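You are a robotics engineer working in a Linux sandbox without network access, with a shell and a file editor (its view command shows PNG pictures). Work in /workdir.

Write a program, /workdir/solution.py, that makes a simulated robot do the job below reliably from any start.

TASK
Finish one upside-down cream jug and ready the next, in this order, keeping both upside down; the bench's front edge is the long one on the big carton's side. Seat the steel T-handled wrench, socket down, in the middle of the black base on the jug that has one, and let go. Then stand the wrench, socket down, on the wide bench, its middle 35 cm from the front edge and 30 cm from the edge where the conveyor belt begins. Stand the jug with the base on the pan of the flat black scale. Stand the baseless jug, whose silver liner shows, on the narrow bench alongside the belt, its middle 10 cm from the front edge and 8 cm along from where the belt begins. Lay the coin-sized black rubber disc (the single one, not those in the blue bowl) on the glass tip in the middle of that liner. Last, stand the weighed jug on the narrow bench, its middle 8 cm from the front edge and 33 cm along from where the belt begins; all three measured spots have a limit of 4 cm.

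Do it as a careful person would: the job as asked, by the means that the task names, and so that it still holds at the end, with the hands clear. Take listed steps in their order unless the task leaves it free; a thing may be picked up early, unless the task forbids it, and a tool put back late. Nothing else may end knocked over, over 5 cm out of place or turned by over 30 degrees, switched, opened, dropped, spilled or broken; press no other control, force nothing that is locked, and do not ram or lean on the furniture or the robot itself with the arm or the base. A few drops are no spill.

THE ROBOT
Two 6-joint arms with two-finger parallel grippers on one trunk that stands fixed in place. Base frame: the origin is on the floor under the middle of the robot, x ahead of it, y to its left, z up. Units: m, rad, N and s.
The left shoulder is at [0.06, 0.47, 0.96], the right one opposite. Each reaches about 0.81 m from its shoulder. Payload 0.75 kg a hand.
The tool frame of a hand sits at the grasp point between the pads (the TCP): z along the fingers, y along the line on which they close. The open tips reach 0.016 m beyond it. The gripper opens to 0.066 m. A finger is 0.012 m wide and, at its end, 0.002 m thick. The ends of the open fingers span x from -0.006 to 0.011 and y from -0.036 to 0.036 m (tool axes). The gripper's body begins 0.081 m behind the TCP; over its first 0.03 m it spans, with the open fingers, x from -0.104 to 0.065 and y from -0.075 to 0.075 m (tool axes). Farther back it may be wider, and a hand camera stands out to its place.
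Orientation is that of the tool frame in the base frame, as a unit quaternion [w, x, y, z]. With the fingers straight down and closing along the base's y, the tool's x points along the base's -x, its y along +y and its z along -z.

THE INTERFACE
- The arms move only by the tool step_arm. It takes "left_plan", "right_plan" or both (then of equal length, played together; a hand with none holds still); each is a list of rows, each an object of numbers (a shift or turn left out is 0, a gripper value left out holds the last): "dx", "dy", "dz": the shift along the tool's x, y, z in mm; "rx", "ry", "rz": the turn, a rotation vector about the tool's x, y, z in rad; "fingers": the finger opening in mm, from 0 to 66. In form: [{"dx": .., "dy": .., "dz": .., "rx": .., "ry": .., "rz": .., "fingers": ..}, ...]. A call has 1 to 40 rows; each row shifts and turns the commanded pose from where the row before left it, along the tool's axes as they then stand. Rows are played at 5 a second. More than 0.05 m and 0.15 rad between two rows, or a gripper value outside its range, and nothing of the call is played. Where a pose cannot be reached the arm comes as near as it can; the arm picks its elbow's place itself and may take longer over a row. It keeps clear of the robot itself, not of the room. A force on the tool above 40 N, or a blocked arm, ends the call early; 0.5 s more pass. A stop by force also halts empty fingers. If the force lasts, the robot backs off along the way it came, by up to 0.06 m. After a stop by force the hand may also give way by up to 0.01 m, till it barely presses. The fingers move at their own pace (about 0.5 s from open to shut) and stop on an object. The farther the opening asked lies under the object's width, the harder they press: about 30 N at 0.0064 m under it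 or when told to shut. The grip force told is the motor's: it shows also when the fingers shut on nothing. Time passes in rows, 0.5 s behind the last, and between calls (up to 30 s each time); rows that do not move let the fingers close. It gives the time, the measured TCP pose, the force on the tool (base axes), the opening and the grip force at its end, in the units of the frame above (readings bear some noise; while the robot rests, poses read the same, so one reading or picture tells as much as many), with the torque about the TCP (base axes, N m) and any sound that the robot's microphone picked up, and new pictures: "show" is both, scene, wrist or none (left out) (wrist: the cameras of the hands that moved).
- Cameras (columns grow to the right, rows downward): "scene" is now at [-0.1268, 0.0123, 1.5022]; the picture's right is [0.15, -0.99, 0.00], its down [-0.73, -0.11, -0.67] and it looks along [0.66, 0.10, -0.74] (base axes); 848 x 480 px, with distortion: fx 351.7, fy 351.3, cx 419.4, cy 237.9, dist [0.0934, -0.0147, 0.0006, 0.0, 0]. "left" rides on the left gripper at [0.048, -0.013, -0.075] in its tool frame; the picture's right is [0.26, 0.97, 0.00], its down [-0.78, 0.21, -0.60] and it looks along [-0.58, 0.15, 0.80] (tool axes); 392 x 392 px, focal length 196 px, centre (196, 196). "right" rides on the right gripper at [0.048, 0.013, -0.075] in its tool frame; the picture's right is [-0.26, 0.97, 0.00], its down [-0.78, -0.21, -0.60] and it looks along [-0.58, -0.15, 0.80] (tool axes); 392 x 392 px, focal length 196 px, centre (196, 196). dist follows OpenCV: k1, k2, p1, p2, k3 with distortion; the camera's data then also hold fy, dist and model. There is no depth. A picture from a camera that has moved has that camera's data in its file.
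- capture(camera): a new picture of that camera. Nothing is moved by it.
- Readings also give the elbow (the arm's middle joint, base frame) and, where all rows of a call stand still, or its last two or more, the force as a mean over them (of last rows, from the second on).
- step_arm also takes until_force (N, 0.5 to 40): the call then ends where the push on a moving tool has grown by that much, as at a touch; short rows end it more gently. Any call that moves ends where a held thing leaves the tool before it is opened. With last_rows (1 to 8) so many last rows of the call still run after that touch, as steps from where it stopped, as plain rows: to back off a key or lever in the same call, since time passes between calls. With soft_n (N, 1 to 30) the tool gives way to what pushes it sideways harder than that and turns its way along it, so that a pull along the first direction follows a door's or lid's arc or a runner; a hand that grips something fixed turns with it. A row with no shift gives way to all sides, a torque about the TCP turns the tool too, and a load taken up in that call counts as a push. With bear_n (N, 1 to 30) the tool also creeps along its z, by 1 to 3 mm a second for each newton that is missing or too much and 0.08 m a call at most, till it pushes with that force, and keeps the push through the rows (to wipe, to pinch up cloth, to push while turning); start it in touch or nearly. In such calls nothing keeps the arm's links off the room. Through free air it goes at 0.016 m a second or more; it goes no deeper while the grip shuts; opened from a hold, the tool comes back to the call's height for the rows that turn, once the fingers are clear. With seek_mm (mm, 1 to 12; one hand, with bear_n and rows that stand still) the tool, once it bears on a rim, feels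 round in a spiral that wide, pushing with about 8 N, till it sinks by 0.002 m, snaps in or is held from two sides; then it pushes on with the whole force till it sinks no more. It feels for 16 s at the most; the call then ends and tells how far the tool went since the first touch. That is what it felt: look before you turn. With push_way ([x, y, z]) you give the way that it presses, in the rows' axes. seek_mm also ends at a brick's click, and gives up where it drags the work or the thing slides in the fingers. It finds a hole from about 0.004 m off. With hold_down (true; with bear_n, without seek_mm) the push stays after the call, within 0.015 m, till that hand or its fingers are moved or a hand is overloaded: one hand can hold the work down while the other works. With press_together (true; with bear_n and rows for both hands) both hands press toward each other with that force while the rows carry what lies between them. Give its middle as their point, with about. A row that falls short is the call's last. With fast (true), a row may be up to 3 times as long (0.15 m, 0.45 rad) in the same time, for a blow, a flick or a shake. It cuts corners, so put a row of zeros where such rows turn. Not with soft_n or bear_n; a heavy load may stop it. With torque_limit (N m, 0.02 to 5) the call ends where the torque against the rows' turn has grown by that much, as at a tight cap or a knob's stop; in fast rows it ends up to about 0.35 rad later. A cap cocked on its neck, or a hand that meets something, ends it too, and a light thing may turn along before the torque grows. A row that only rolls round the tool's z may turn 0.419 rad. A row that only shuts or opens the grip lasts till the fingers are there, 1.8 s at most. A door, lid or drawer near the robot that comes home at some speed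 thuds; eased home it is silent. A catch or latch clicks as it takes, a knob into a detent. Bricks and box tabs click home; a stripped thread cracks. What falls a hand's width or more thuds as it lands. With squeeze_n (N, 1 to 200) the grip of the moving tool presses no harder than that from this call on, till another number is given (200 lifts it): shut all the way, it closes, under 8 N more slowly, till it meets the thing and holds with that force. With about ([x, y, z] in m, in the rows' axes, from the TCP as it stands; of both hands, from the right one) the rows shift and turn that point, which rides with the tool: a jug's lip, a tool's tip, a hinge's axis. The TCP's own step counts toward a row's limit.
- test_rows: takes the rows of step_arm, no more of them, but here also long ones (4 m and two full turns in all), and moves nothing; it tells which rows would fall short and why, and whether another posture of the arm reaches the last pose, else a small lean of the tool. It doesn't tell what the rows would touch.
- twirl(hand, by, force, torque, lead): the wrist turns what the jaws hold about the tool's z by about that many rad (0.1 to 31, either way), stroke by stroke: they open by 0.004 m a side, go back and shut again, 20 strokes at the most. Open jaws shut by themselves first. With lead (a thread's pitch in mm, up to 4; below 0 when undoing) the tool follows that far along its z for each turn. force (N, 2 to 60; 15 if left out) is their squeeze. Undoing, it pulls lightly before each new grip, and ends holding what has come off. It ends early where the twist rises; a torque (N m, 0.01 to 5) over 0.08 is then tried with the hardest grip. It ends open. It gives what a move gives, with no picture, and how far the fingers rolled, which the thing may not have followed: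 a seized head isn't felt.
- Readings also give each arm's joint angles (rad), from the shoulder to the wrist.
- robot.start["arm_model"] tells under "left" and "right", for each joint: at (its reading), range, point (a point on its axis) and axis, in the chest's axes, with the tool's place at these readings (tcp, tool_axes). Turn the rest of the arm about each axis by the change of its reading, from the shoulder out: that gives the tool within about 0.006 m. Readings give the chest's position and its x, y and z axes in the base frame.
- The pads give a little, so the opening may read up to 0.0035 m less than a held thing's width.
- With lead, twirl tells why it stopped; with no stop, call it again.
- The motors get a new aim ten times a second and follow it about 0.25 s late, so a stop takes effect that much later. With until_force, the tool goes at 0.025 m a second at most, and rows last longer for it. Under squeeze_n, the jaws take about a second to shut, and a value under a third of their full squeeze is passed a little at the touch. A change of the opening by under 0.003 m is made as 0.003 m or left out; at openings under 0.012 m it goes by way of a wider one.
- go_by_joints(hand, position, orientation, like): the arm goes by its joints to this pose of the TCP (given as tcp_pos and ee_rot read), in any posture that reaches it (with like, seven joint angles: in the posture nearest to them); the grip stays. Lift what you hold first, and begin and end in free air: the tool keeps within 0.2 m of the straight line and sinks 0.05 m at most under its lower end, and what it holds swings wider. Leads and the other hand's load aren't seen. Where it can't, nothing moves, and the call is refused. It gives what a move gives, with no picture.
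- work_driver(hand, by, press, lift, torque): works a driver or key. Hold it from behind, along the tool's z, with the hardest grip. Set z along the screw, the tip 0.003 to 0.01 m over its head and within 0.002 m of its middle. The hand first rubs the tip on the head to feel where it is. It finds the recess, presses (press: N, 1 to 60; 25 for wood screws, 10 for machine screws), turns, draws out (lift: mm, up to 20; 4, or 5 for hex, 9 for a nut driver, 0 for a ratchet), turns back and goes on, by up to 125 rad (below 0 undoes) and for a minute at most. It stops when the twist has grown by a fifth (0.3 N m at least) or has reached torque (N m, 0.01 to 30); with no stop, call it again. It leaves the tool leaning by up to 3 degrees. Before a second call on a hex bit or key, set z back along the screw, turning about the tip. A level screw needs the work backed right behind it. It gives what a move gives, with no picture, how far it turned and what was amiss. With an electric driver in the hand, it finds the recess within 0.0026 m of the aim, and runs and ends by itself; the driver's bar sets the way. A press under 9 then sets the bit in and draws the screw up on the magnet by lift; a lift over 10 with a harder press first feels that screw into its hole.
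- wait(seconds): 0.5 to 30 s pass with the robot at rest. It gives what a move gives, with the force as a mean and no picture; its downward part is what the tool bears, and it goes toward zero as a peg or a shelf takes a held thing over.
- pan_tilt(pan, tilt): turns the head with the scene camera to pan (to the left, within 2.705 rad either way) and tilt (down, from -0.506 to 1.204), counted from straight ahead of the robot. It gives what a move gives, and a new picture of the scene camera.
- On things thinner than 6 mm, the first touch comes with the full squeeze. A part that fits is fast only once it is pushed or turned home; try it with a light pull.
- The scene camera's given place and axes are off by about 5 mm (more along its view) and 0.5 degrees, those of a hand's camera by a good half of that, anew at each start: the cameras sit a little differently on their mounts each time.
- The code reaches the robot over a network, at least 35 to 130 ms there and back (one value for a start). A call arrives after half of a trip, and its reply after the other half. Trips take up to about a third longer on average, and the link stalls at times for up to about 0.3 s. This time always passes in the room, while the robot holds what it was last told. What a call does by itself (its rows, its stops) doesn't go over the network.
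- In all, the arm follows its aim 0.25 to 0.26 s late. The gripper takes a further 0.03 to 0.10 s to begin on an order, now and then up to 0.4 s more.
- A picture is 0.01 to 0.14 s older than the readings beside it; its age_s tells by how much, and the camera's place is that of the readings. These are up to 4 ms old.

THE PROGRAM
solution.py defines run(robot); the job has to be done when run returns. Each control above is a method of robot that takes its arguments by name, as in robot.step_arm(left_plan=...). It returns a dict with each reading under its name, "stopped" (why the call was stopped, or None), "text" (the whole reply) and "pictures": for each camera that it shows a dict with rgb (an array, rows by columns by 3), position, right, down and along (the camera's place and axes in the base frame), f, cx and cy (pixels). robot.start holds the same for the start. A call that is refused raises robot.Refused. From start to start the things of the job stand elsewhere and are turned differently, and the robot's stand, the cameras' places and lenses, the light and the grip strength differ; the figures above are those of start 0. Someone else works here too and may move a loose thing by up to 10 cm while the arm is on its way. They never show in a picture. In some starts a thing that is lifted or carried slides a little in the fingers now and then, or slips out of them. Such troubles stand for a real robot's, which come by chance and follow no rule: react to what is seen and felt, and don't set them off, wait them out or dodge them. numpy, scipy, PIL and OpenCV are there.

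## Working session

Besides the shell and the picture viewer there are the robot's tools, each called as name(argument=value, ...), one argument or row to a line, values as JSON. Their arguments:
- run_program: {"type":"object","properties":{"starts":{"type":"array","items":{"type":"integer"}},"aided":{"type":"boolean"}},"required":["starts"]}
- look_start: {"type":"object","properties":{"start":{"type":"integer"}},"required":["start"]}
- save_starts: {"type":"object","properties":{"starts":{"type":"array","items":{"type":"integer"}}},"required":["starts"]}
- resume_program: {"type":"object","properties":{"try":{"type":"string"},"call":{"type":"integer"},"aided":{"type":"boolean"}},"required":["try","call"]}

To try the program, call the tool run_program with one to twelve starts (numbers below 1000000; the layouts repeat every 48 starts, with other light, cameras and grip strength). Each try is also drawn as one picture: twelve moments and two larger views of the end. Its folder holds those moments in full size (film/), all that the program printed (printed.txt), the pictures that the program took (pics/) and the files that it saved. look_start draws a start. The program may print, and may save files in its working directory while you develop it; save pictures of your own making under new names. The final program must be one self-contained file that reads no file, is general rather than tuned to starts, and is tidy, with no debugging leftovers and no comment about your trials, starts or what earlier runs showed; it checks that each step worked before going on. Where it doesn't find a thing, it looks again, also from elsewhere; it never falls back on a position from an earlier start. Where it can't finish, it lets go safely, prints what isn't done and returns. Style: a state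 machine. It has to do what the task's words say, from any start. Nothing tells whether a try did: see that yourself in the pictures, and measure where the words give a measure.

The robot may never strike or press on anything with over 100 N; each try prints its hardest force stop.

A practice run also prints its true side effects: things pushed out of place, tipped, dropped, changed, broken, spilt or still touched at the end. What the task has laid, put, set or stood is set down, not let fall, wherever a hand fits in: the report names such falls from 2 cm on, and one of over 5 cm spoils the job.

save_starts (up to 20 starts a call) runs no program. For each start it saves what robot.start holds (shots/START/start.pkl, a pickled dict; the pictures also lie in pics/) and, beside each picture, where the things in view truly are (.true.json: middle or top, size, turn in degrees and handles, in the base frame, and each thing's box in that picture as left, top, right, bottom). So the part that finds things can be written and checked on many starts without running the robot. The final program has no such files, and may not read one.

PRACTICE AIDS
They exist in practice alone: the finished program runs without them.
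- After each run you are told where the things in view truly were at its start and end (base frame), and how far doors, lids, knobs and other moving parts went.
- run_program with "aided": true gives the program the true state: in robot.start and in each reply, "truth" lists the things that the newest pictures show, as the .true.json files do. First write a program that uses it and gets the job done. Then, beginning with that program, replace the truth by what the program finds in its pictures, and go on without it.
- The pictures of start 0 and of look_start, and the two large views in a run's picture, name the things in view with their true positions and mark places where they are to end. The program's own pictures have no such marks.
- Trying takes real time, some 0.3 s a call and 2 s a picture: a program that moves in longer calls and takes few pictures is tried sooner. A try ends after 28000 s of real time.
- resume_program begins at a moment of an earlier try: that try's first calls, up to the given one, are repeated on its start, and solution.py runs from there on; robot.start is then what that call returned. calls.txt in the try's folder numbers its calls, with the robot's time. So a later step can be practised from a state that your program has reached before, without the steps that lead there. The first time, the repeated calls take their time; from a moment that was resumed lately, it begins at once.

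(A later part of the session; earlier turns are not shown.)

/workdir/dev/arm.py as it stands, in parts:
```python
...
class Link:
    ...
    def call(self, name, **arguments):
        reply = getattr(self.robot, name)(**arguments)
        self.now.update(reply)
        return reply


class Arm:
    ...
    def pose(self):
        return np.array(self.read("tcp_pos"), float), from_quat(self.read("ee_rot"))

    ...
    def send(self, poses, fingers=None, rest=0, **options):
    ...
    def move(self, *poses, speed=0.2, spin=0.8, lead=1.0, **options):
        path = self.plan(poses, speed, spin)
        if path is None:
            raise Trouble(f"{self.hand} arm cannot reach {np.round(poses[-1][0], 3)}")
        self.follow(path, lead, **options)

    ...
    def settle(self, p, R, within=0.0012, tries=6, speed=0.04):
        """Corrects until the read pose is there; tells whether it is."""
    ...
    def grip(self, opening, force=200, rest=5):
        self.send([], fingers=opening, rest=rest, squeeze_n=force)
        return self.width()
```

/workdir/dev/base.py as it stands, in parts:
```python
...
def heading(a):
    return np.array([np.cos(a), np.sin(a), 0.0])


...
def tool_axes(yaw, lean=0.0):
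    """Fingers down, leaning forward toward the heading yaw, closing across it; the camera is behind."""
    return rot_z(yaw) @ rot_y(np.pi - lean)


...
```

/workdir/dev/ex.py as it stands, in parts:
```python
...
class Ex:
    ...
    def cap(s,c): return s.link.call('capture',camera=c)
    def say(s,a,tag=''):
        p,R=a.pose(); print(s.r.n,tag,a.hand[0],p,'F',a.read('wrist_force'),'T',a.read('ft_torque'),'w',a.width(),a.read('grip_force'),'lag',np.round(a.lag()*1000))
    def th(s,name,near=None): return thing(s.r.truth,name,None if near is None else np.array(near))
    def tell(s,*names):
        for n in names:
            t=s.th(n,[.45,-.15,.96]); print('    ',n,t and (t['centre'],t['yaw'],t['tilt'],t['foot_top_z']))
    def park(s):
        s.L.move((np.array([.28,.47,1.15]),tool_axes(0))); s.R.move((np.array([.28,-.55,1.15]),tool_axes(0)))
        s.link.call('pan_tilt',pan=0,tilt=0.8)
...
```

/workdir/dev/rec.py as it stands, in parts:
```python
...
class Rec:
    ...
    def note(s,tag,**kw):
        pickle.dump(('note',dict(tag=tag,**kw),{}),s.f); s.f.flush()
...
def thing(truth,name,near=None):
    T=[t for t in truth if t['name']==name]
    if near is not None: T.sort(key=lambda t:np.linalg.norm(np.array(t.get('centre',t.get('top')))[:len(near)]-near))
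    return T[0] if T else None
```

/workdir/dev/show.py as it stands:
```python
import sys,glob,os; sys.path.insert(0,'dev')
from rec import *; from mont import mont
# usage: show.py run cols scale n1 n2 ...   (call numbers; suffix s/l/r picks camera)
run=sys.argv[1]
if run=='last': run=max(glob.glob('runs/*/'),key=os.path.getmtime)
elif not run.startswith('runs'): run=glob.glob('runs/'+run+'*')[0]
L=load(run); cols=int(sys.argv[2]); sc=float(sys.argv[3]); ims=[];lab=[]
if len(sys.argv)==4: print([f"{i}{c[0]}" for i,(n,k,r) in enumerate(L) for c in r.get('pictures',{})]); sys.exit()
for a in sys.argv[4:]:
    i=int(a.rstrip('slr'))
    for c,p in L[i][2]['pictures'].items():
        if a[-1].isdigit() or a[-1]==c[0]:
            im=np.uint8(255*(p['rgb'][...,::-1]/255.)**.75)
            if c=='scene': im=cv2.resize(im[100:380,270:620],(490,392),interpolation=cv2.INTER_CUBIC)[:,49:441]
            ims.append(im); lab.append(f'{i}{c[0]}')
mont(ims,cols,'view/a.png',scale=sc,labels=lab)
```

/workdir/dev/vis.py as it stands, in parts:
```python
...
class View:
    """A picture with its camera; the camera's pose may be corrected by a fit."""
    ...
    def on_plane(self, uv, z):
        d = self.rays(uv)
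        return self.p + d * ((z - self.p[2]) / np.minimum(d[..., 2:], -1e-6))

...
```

```bash
cd /workdir && cat runs/010_start4/out.txt | cut -c1-200; python3 dev/show.py 010 4 1
```

```text
true-read [ 7.9 -5.2 -3.4] [-1.1  1.  -0.2] 0.6
16  r [ 0.379  -0.1653  0.9853] F [10.0, 9.4, -0.7] T [0.04, -0.01, -0.07] w 0.044 0.0 lag [-6. 21. -7.  4.  6. -3.]
17  r [ 0.3789 -0.1651  0.9853] F [8.9, 7.3, 1.0] T [0.0, 0.01, 0.08] w 0.0234 33.0 lag [-5. 21. -7.  2.  6. -7.]
20  r [ 0.3773 -0.1641  1.0186] F [2.3, 1.6, -14.4] T [-0.06, -0.38, 0.08] w 0.0233 33.5 lag [-5. 45. 14. -4. -1. -3.]
     based vacuum jug ([0.378, -0.1, 0.874], 75.0, 1, [0.75, 0.998])
22  r [ 0.5494 -0.2239  1.0326] F [-24.4, -11.7, -14.6] T [-0.23, -0.38, -0.02] w 0.0233 33.2 lag [-0. 10.  4.  4. 13. -3.]
     based vacuum jug ([0.55, -0.152, 0.89], 75.0, 2, [0.765, 1.015])
25 0.02 r [ 0.5527 -0.2253  1.0201] F [26.8, 14.9, 1.3] T [-0.4, 0.25, -0.03] w 0.0233 32.9 lag [ -4.  56. -14.  12.  17.  -9.]
     based vacuum jug ([0.554, -0.155, 0.877], 75.0, 1, [0.753, 1.001])
27 0.01 r [ 0.5503 -0.2255  1.0107] F [28.9, 15.0, 0.9] T [-0.37, 0.27, 0.04] w 0.0233 33.0 lag [ -6.  59. -11.   8.  15. -12.]
     based vacuum jug ([0.551, -0.155, 0.867], 75.0, 1, [0.743, 0.99])
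29 0.004 r [ 0.5501 -0.2242  1.0074] F [28.2, 14.8, 0.4] T [-0.56, 0.17, 0.0] w 0.0233 33.2 lag [ -6.  57. -10.   2.  13. -12.]
     based vacuum jug ([0.551, -0.153, 0.864], 75.0, 2, [0.74, 0.988])
31 0 r [ 0.5501 -0.2239  1.0042] F [28.1, 14.0, 0.9] T [-0.53, 0.22, 0.0] w 0.0233 33.1 lag [ -4.  54.  -4.   1.   9. -12.]
     based vacuum jug ([0.552, -0.153, 0.861], 75.0, 2, [0.736, 0.985])
33 -0.004 r [ 0.5488 -0.2241  1.0039] F [-6.4, -4.1, -3.7] T [-0.55, 0.14, 0.0] w 0.0233 33.5 lag [ -4.  11.  -7.   6.  15. -12.]
     based vacuum jug ([0.55, -0.152, 0.861], 75.0, 2, [0.736, 0.986])
35 -0.008 r [ 0.5518 -0.2236  1.0036] F [7.8, 4.4, 9.0] T [-0.32, 0.49, 0.02] w 0.0233 32.9 lag [ -4.   5. -21.   9.  19.  -8.]
     based vacuum jug ([0.553, -0.152, 0.861], 75.0, 2, [0.736, 0.986])
36  r [ 0.5497 -0.224   1.0038] F [-3.0, -1.1, -4.9] T [-0.15, -0.52, -0.01] w 0.0233 33.1 lag [ -4.  18.   3.   6.  -0. -10.]
37  r [ 0.5489 -0.2245  1.0063] F [-8.6, -3.8, -6.2] T [0.06, -0.24, 0.05] w 0.0443 0.0 lag [-4. 18. -6.  6. 14. -5.]
     based vacuum jug ([0.552, -0.15, 0.859], 74.0, 0, [0.738, 0.98])
54  l [0.5159 0.1743 0.9453] F [-1.1, -1.3, 4.8] T [0.16, 0.38, 0.08] w 0.036 0.1 lag [  1. -10.  -7.  13.  10. -10.]
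     baseless vacuum jug ([0.454, 0.11, 0.841], 180.0, 0, [0.72, 0.962])
55  l [0.5173 0.1741 0.9436] F [-2.4, 0.3, 3.2] T [-0.24, -0.01, 0.06] w 0.0039 33.0 lag [-1. -6. -5. 14.  0.  4.]
     baseless vacuum jug ([0.453, 0.11, 0.841], 178.0, 0, [0.72, 0.962])
58  l [0.5175 0.1746 0.9674] F [0.5, 0.3, -12.7] T [0.05, -0.51, -0.02] w 0.0037 32.9 lag [-5. 44.  5.  6.  0. -5.]
     baseless vacuum jug ([0.455, 0.127, 0.855], 175.0, 7, [0.721, 0.989])
61  l [0.4382 0.0336 0.9761] F [-17.1, 22.2, -11.1] T [-0.05, -0.37, -0.07] w 0.0037 33.1 lag [ -2.  16. -20.   1.  21. -13.]
     baseless vacuum jug ([0.379, -0.016, 0.863], 175.0, 8, [0.727, 0.999])
64 0.02 l [0.4361 0.0332 0.9587] F [20.3, -25.6, -0.8] T [0.61, 0.03, 0.0] w 0.0037 32.3 lag [  2.  64. -29.   3.  24. -14.]
     baseless vacuum jug ([0.375, -0.018, 0.847], 175.0, 6, [0.714, 0.981])
66 0.01 l [0.4375 0.0351 0.9571] F [19.3, -23.2, -1.5] T [0.53, 0.12, 0.03] w 0.0037 33.2 lag [ -4.  55. -18.   2.  18. -12.]
     baseless vacuum jug ([0.379, -0.015, 0.844], 175.0, 8, [0.708, 0.98])
68 0.004 l [0.435  0.0319 0.953 ] F [3.9, -5.0, 4.5] T [0.57, 0.12, 0.0] w 0.0036 33.0 lag [ -3.   2.  -8.   5.  11. -10.]
     baseless vacuum jug ([0.373, -0.022, 0.843], 175.0, 5, [0.712, 0.975])
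70 0 l [0.438  0.0333 0.9512] F [2.8, -1.5, 6.4] T [0.27, 0.57, 0.02] w 0.0035 32.5 lag [-4. -9. -9. 12.  6. -7.]
     baseless vacuum jug ([0.375, -0.021, 0.843], 174.0, 4, [0.714, 0.972])
72 -0.004 l [0.4388 0.034  0.9472] F [-6.4, 12.4, 4.3] T [-0.35, -0.07, 0.0] w 0.0036 33.3 lag [ -6. -19.  -9.  -3.   4.  -0.]
     baseless vacuum jug ([0.374, -0.024, 0.842], 176.0, 2, [0.718, 0.967])
74 -0.008 l [0.4389 0.0341 0.943 ] F [6.3, -3.6, 15.6] T [0.29, 0.36, 0.0] w 0.0039 33.6 lag [-10. -26. -15.  -3.   7.  -2.]
     baseless vacuum jug ([0.373, -0.027, 0.841], 177.0, 0, [0.72, 0.962])
75  l [0.4359 0.0341 0.9434] F [-9.5, 14.1, -4.5] T [-0.52, -0.39, 0.04] w 0.0039 33.2 lag [-8. -9.  8.  1. -9.  6.]
76  l [0.4326 0.0319 0.9446] F [-10.8, 14.5, -2.0] T [-0.24, -0.3, -0.05] w 0.0357 0.1 lag [-2. -9.  2.  6. -1. -3.]
     baseless vacuum jug ([0.372, -0.027, 0.841], 178.0, 0, [0.72, 0.962])
['0s', '0r', '0l', '3s', '4s', '7r', '9r', '12r', '16r', '18r', '20r', '22r', '23s', '25r', '27r', '29r', '31r', '33r', '35r', '39r', '41s', '43l', '51l', '54l', '56l', '58l', '59s', '61l', '62s', '64l', '66l', '68l', '70l', '72l', '74l', '78l', '80s', '82r', '84r', '92r', '93s']
```

```bash
cd /workdir && python3 dev/show.py 010 4 1 7r 12r 16r 22r 43l 51l 54l 58l 80s 82r 84r 92r
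```

```text
(no output)
```

View /workdir/view/a.png

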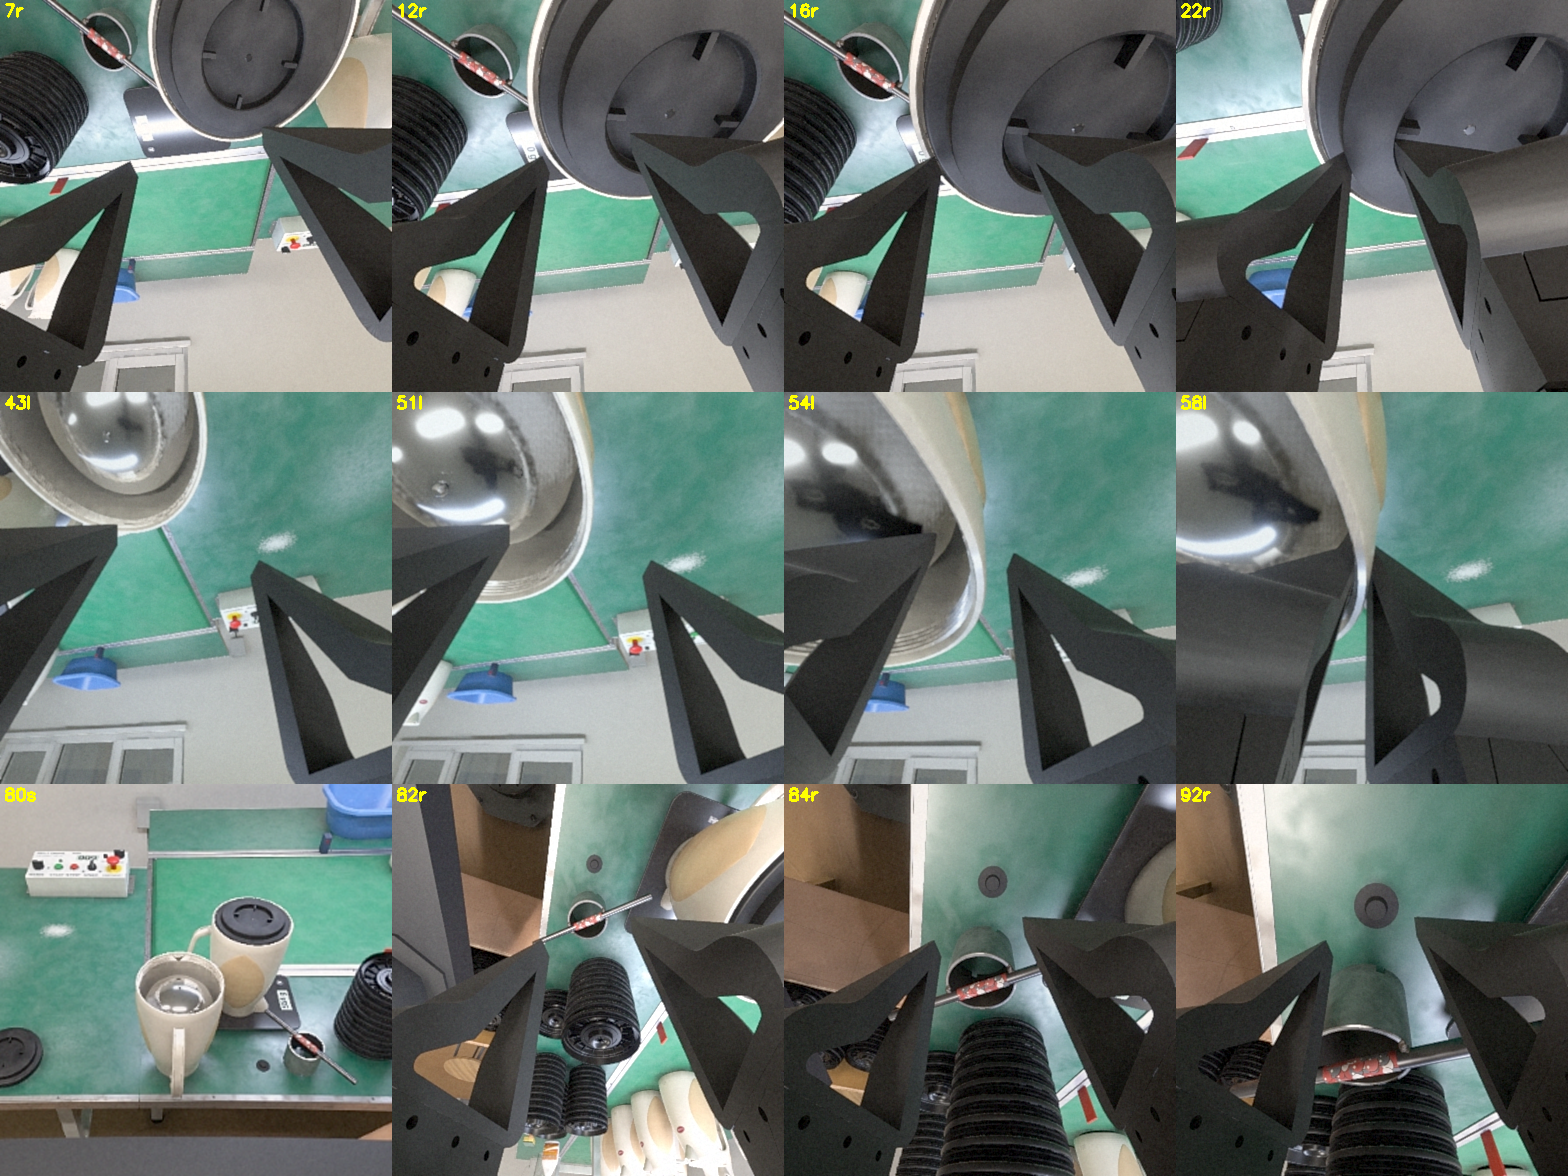

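```bash
cd /workdir && cat > solution.py <<'E'
import sys; sys.path.insert(0,'/workdir/dev')
from ex import *
def run(robot):
    e=Ex(robot); a=e.R
    v=View(e.cap('right')['pictures']['right']); d=v.on_plane(np.array([200.,121]),.724); print(d); e.tell('rubber tip guard')
    R=tool_axes(np.radians(-60),0); g=d.copy(); g[2]=.72+.017
    a.grip(.045); a.move((g+[0,0,.015],R)); a.settle(g+[0,0,.015],R); e.cap('right')
    for dz in (.01,.005,0,-.004,-.008,-.012):
        a.move((g+[0,0,dz],R),speed=.03); e.cap(a.hand); e.say(a,dz)
    p=a.pose()[0]; a.move((p+[0,0,.0005],R),speed=.03,lead=0); e.say(a)
    a.grip(0,force=12,rest=8); e.cap('right'); e.say(a); print(e.th('rubber tip guard'))
    a.move((g+[0,0,.03],R),speed=.05); e.cap('right'); e.say(a); print(e.th('rubber tip guard'))
    a.move((g+[0,0,.28],R),speed=.1); e.cap('right'); e.say(a); print(e.th('rubber tip guard')); e.cap('scene')
    t=np.array(e.th('glass tip of the liner')['top']); R=tool_axes(np.radians(30),.0)
    a.move((t+[0,0,.07],R),speed=.1)
    for i in range(4):
        e.cap('right'); c=np.array(e.th('rubber tip guard')['centre']); print(c-t,e.th('rubber tip guard')['tilt']); p=a.pose()[0]+t+[0,0,.025]-c
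        if i<3: a.move((p,R),speed=.05); a.settle(p,R)
    for dz in (.01,.016,.02,.024,.028,.032):
        a.move((p-[0,0,dz],R),speed=.03); e.cap(a.hand); e.say(a,dz); e.tell('rubber tip guard','baseless vacuum jug')
    p=a.pose()[0]; a.move((p+[0,0,.0005],R),speed=.03,lead=0); e.say(a)
    a.grip(.04); e.cap('right'); e.tell('rubber tip guard')
    a.move((p+[0,0,.06],R),speed=.05); e.cap('right'); e.tell('rubber tip guard')
    a.move((p+[-.05,-.03,.1],R),speed=.05); e.link.call('wait',seconds=5); e.cap('right'); e.tell('rubber tip guard')
    a.move((np.array([.28,-.55,1.15]),tool_axes(0))); e.cap('scene');e.tell('rubber tip guard')
E
sed -n 88,93p runs/010_start4/calls.txt
```

```text
88 112.8 s step_arm
89 113.8 s step_arm
90 114.9 s step_arm
91 115.9 s step_arm
92 116.0 s capture
93 116.2 s capture
```

resume_program(
  try="010_start4",
  call=91,
  aided=true,
)

```text
start 4: the program crashed; ended at 131 s after 18 calls; force stops 1, the hardest at 40 N; side effects: none; picture: runs/011_start4/film.png
truly, at the start (base frame, m): socket wrench middle [0.388, -0.288, 0.756], turned -136.0 degrees; jug base middle [0.378, -0.122, 0.96], turned 78.0 degrees; based vacuum jug middle [0.383, -0.098, 0.841], turned 78.0 degrees; baseless vacuum jug middle [0.454, 0.11, 0.841], turned 180.0 degrees; rubber tip guard middle [0.38, -0.21, 0.724], turned -90.0 degrees; glass tip of the liner top [0.479, 0.11, 0.943], turned 60.0 degrees; jug base middle [0.459, -0.45, 0.896], turned -52.0 degrees; jug base middle [0.461, -0.45, 0.878], turned 80.0 degrees; jug base middle [0.461, -0.45, 0.86], turned -171.0 degrees; jug base middle [0.46, -0.45, 0.842], turned 35.0 degrees; jug lid middle [0.379, -0.119, 0.729], turned to 0.0 degrees (shut 0.0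, open 70.0); jug base middle [0.461, -0.45, 0.824], turned 156.0 degrees; jug base middle [0.46, -0.45, 0.806], turned 62.0 degrees; jug lid middle [0.476, 0.11, 0.729], turned to 0.0 degrees (shut 0.0, open 70.0)
truly, at the end (base frame, m): socket wrench middle [0.39, -0.289, 0.756], turned -142.0 degrees; jug base middle [0.545, -0.174, 0.978], turned 74.0 degrees; end bench top [0.73, 0.8, 0.72], turned -90.0 degrees; based vacuum jug middle [0.552, -0.15, 0.859], turned 74.0 degrees; baseless vacuum jug middle [0.372, -0.027, 0.841], turned 178.0 degrees; rubber tip guard middle [0.38, -0.21, 0.724], turned -90.0 degrees; glass tip of the liner top [0.397, -0.028, 0.943], turned 58.0 degrees; jug lid middle [0.546, -0.171, 0.747], turned to 0.0 degrees (shut 0.0, open 70.0); kitchen scale middle [0.55, -0.2, 0.729], turned 0.0 degrees; jug base middle [0.46, -0.449, 0.752], turned 172.0 degrees; jug base middle [0.46, -0.45, 0.734], turned -157.0 degrees; jug base middle [0.459, -0.45, 0.77], turned 9.0 degrees; jug base middle [0.46, -0.45, 0.788], turned -36.0 degrees; jug base middle [0.46, -0.45, 0.806], turned 62.0 degrees; jug base middle [0.461, -0.45, 0.824], turned 156.0 degrees; jug base middle [0.46, -0.45, 0.842], turned 35.0 degrees
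truly, parts that move: jug lid turns from 0 (shut) to 70 (open) degrees: 0 at the start, 0 to 0 on the way, 0 at the end; jug lid turns from 0 (shut) to 70 (open) degrees: 0 at the start, 0 to 0 on the way, 0 at the end; jug lid turns from 0 (shut) to 70 (open) degrees: 0 at the start, 0 to 0 on the way, 0 at the end; jug lid turns from 0 (shut) to 70 (open) degrees: 0 at the start, 0 to 0 on the way, 0 at the end; jug lid turns from 0 (shut) to 70 (open) degrees: 0 at the start, 0 to 0 on the way, 0 at the end; jug lid turns from 0 (shut) to 70 (open) degrees: 0 at the start, 0 to 0 on the way, 0 at the end; jug lid turns from 0 (shut) to 70 (open) degrees: 0 at the start, 0 to 0 on the way, 0 at the end; jug lid turns from 0 (shut) to 70 (open) degrees: 0 at the start, 0 to 0 on the way, 0 at the end
Traceback (most recent call last):
  File "solution.py", line 9, in run
    a.move((g+[0,0,dz],R),speed=.03); e.cap(a.hand); e.say(a,dz)
    ~~~~~~^^^^^^^^^^^^^^^^^^^^^^^^^^
  File "/workdir/dev/arm.py", line 108, in move
    self.follow(path, lead, **options)
    ~~~~~~~~~~~^^^^^^^^^^^^^^^^^^^^^^^
  File "/workdir/dev/arm.py", line 82, in follow
    self.send(poses, **options)
    ~~~~~~~~~^^^^^^^^^^^^^^^^^^
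  File "/workdir/dev/arm.py", line 70, in send
    raise Trouble(f"{self.hand} arm stopped: {reply['stopped']}")
arm.Trouble: right arm stopped: stopped in row 4 (right hand): the force on the tool passed its limit at 40 N (the readings are from after the stop); the commanded pose is now the measured one
```

```bash
cd /workdir && cat runs/011_start4/out.txt | cut -c1-200; python3 dev/show.py 011 4 1;  python3 dev/show.py 011 4 1 1r $(python3 dev/show.py 011 4 1 | tr -d "[],'" | tr ' ' '\n' | tail -3 | tr '\n' ' ')
```

```text
[ 0.3785 -0.1959  0.724 ]
     rubber tip guard ([0.38, -0.21, 0.724], -90.0, 0, [0.72, 0.728])
11 0.01 r [ 0.3804 -0.1936  0.7471] F [-1.8, -3.3, 5.6] T [-0.28, 0.19, 0.08] w 0.0443 0.0 lag [  2. -38.   4. -10.   3.   6.]
13 0.005 r [ 0.3772 -0.195   0.7407] F [1.2, -0.5, 3.8] T [0.2, -0.17, -0.01] w 0.0443 0.0 lag [  3. -35.  -7.  -3.   2.   7.]
15 0 r [ 0.3772 -0.1979  0.7371] F [1.9, 1.5, 8.0] T [-0.11, 0.25, -0.08] w 0.0439 0.0 lag [  5. -37.  -3.  -3.   8.  11.]
17 -0.004 r [ 0.378  -0.1974  0.7371] F [-15.4, -14.7, 17.3] T [-0.24, 0.08, 0.08] w 0.0428 0.1 lag [  3. -48.  12. -11.  22.   9.]
['1r', '9r', '11r', '13r', '15r', '17r']
```

View /workdir/view/a.png

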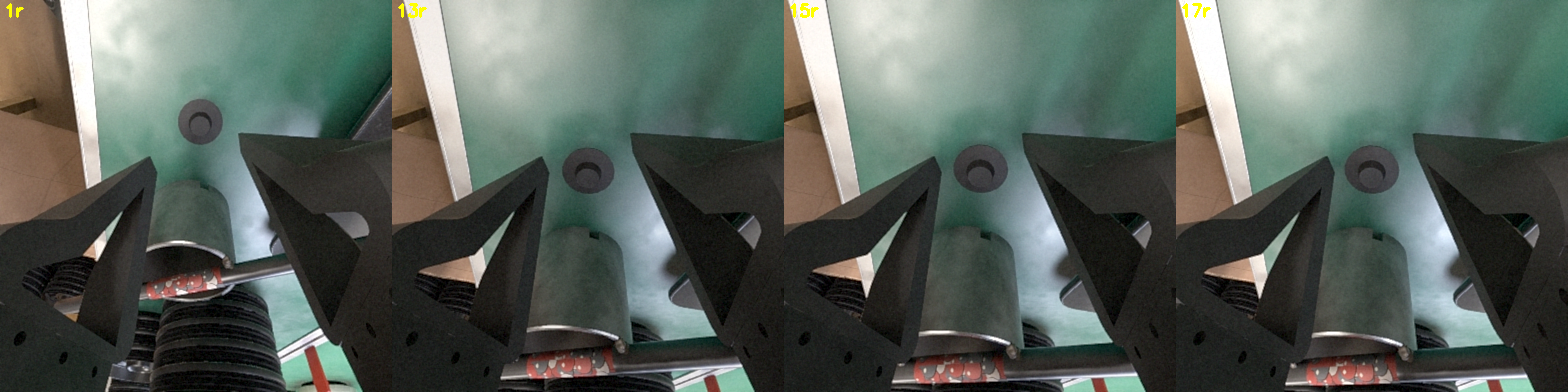

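```bash
cd /workdir && cat dev/fing2.py dev/viz.py dev/mont.py; cat > solution.py <<'E'
import sys; sys.path.insert(0,'/workdir/dev')
from ex import *
def run(robot):
    e=Ex(robot); e.park()
    def shot(a,tag):
        a.send([],rest=2); e.r.note(tag,n=e.r.n+1); e.cap(a.hand)
    def axis(name):
        t=thing(robot.start['truth'],name); c=np.array(t['centre'])-0.025*heading(np.radians(t['yaw'])); c[2]=.72; return c
    for a in (e.L,e.R): shot(a,'park')
    for a,y in ((e.L,.33),(e.R,-.3)):
        a.move((np.array([.4,y,1.1]),tool_axes(0.2*(y<0),0.1)),rest=2)
        for w in (.012,.024,.044,.066):
            a.grip(w); shot(a,'finger')
    c=axis('based vacuum jug'); b=axis('baseless vacuum jug'); w=c+[.01,-.166,.066]; s=c+[.172,-.078,.018]
    a=e.L
    R=tool_axes(-.5,.25); a.move((b-heading(-.5)*.1+[0,0,.40],R)); shot(a,'baseless')
    a.move((b+heading(1.07)*.074-heading(-.5)*.04+[0,0,.33],R)); shot(a,'baseless')
    a.move((np.array([.28,.47,1.15]),tool_axes(0)))
    a=e.R
    R=tool_axes(.3,.3); a.move((s-heading(.3)*.17+[0,-.06,.33],R)); shot(a,'scale')
    R=tool_axes(.2,.25); a.move((c-heading(.2)*.08+[0,0,.39],R)); shot(a,'based')
    a.move((c+heading(-1.37)*.048-heading(.2)*.03+[0,0,.32],R)); shot(a,'based')
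    R=tool_axes(np.radians(44),.35)
    a.move((w-heading(.77)*.06+[0,0,.27],R)); shot(a,'wrench')
    a.move((w-heading(.77)*.04+[0,0,.12],R)); shot(a,'wrench')
    a.move((w+[0,0,.04],R)); shot(a,'wrench')
    a.move((w+[0,0,.27],R),(np.array([.28,-.55,1.15]),tool_axes(0))); e.cap('scene')
E
```

```text
import sys; sys.path.insert(0,'dev')
from vis import *; from rec import *; import pickle, viz
from mont import mont
from scipy.optimize import least_squares
import scipy.sparse as sp
np.set_printoptions(linewidth=200,suppress=True,precision=1)
RN=np.array([[-0.2561, 0.9667, 0], [-0.7757, -0.2056, -0.5967], [-0.5768, -0.1527, 0.8025]]).T
def toolview(r,h):
    v=View(r['pictures'][h]); p=np.array(r[h+'_tcp_pos']); R=from_quat(r[h+'_ee_rot'])
    v.p=R.T@(v.p-p); v.R=R.T@v.R; v.w=r[h+'_gripper_width']; v.h=h
    return v
# points (x, y beyond half opening, z) in mm
d0=np.array([0.7,0,18.8, -27.7,8.3,-49.8,  8.4,1,18.2, 20,22,-20])
def model(d,w):
    P=d.reshape(-1,3)/1000; M=[]
    for s in (1,-1):
        m=np.array([1,s,1]); o=np.array([0,w/2,0]); Q=(P+o)*m
        M+=[line(Q[0]+(Q[1]-Q[0])*.04,Q[0]+(Q[1]-Q[0])*.85,np.array([-.3,-1,0])*m,24,1),line(Q[2]+(Q[3]-Q[2])*.06,Q[2]+(Q[3]-Q[2])*.8,np.array([1,.3,.5])*m,16,1)]
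    return np.vstack(M)
def nrm(v,M,P):
    uv=v.project(M[:,:3],P); t=np.gradient(uv,axis=0)
    for i in np.cumsum([24,16,24]): t[i-1]=t[i-2]; t[i]=t[i+1]
    n=unit(t[:,::-1]*[1,-1])
    return uv,n*np.repeat([-1,1,1,-1],[24,16,24,16])[:,None]
def pose(v,x): return v.p+x[:3],turn(x[3:6])@v.R
SP=np.array([.003]*3+[.005]*3)
def fit(v,d,x0,reaches):
    M=model(d,v.w); im=v.log.mean(2)
    def outl(x):
        uv,n=nrm(v,M,pose(v,x)); return uv,uv+n,M[:,6]
    if x0 is None:
        g=cv2.GaussianBlur(im,(0,0),1.5); best=-1e9
        for dx in np.arange(-8,9,1.5):
         for dy in np.arange(-8,9,1.5):
          for dz in np.arange(-9,10,3):
            x=np.array([dx,dy,dz,0,0,0])/1000; uv=v.project(M[:,:3],pose(v,x))
            if best==-1e9: n=nrm(v,M,pose(v,x*0))[1]
            sc=np.minimum(v.sample(g,uv+2.5*n)-v.sample(g,uv-2.5*n),.6).sum()
            if sc>best: best,x0=sc,x
    x,sh,n=fit_edges(v,im,outl,x0,SP,reaches=reaches,prior=np.zeros(6),weak=.08)
    return x,sh,outl
G=[]
for run in ('006_start1','006_start2','006_start5'):
    L=load('runs/'+run)
    for h in ('left','right'):
        P=[r for n,k,r in L if n=='step_arm' and h in r['pictures']]; G.append([[toolview(r,h) for r in P[:3]],None])
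for i in range(6,30):
    r=pickle.load(open(f'shots/{i}/start.pkl','rb'))
    for h in ('left','right'): G.append([[toolview(r,h)],None])
d=d0.copy()
for it in range(5):
    obs=[]
    for gi,g in enumerate(G):
        if it==2: g[1]=None
        for v in g[0]:
            x,sh,outl=fit(v,d,g[1],(12,8,8) if it==0 else (6,4) if it<3 else (3,2))
            if v is g[0][0]: g[1]=x; g.append(sh)
            uv,o,_=outl(x); l=fit_edges.last; obs.append((gi,v,l['found'],o-uv,l['trust']*(sh>(.6 if it>1 else .0))))
    def res(z):
        out=[(z[:12]-d0)/np.tile([10,10,.01],4)]
        for gi,v,f,n,t in obs: out.append(((v.project(model(z[:12],v.w)[:,:3],pose(v,z[12+6*gi:][:6]/1000))-f)*n).sum(1)*t)
        return np.concatenate(out+[z[12:]/1000/np.tile(SP,len(G))])
    z=np.concatenate([d]+[g[1]*1000 for g in G])
    for _ in range(4):
        r0=res(z); J=np.zeros((len(r0),len(z)))
        for k in range(12): e=np.zeros(len(z)); e[k]=1e-3; J[:,k]=(res(z+e)-r0)/1e-3
        own=np.concatenate([np.full(12,-1)]+[np.full(80,o[0]) for o in obs]+[np.repeat(np.arange(len(G)),6)])
        for k in range(6):
            e=np.zeros(len(z)); e[12+k::6]=1e-3; c=(res(z+e)-r0)/1e-3; m=own>=0; J[np.where(m)[0],12+6*own[m]+k]=c[m]
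        w=1/(1+(r0/1.0)**2); w[:12]=1; w[-6*len(G):]=1
        z=z-np.linalg.solve(J.T@(J*w[:,None]),J.T@(w*r0))
    class s: x=z
    d=z[:12]
    for i,g in enumerate(G): g[1]=s.x[12+6*i:][:6]/1000
    X=np.array([g[1] for g in G])*1000
    print(d,'mean',X.mean(0),'sd',X.std(0),np.median([g[-1] for g in G]).round(2),np.sort([g[-1] for g in G])[:6].round(2).tolist())
for h in (0,1): print('hand',h,X[h::2].mean(0),np.mean([g[0][0].p for g in G[h::2]],0)*1000)
ims=[]
for g in (G[1],G[8],G[11]):
    v=g[0][0]; x,sh,outl=fit(v,d,g[1],(2,)); im=viz.up(dict(rgb=v.rgb),1.5,.7)
    for u in outl(x)[0]: cv2.circle(im,tuple(np.int32((u+.5)*1.5)),1,(0,0,255),-1)
    ims.append(im)
mont(ims,3,'view/a.png')
import numpy as np, cv2, pickle, json
def proj(c,P):
    P=np.atleast_2d(P)-np.asarray(c['position'])
    z=P@np.asarray(c['along']); x=P@np.asarray(c['right'])/z; y=P@np.asarray(c['down'])/z
    if 'dist' in c:
        k1,k2,p1,p2,k3=c['dist']; r2=x*x+y*y; g=1+k1*r2+k2*r2*r2+k3*r2**3
        x,y=x*g+2*p1*x*y+p2*(r2+2*x*x), y*g+p1*(r2+2*y*y)+2*p2*x*y
    uv=np.c_[c['f']*x+c['cx'],c.get('fy',c['f'])*y+c['cy']]
    uv[z<0.01]=np.nan
    return uv
def circ(c,r,z,n=60):
    a=np.linspace(0,2*np.pi,n); return np.c_[c[0]+r*np.cos(a),c[1]+r*np.sin(a),np.full(n,z)]
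def draw(im,c,P,s,col=(0,0,255),off=0.0):
    uv=(proj(c,P)+off+0.5)*s-0.5
    for a,b in zip(uv[:-1],uv[1:]):
        if np.all(np.isfinite(a)) and np.all(np.isfinite(b)) and np.abs(np.r_[a,b]).max()<2e4:
            cv2.line(im,tuple(np.int32(a*8)),tuple(np.int32(b*8)),col,1,cv2.LINE_AA,3)
def up(c,s,g=1.0):
    im=c['rgb'][...,::-1]
    if g!=1: im=np.uint8(255*(im/255.)**g)
    return cv2.resize(im,None,fx=s,fy=s,interpolation=cv2.INTER_CUBIC)
def seg(a,b,n=30): return np.linspace(np.array(a,float),np.array(b,float),n)
import sys, cv2, numpy as np
def mont(files, cols, out, scale=1, crop=None, labels=None):
    ims=[]
    for i,f in enumerate(files):
        im=cv2.imread(f) if isinstance(f,str) else f
        if crop: im=im[crop[1]:crop[3],crop[0]:crop[2]]
        im=cv2.resize(im,None,fx=scale,fy=scale,interpolation=cv2.INTER_CUBIC if scale>1 else cv2.INTER_AREA)
        if labels: cv2.putText(im,str(labels[i]),(4,16),0,0.55,(0,255,255),2)
        ims.append(im)
    h=max(i.shape[0] for i in ims); w=max(i.shape[1] for i in ims)
    rows=(len(ims)+cols-1)//cols
    M=np.zeros((rows*h,cols*w,3),np.uint8)
    for k,im in enumerate(ims):
        M[k//cols*h:k//cols*h+im.shape[0],k%cols*w:k%cols*w+im.shape[1]]=im
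    cv2.imwrite(out,M)
```

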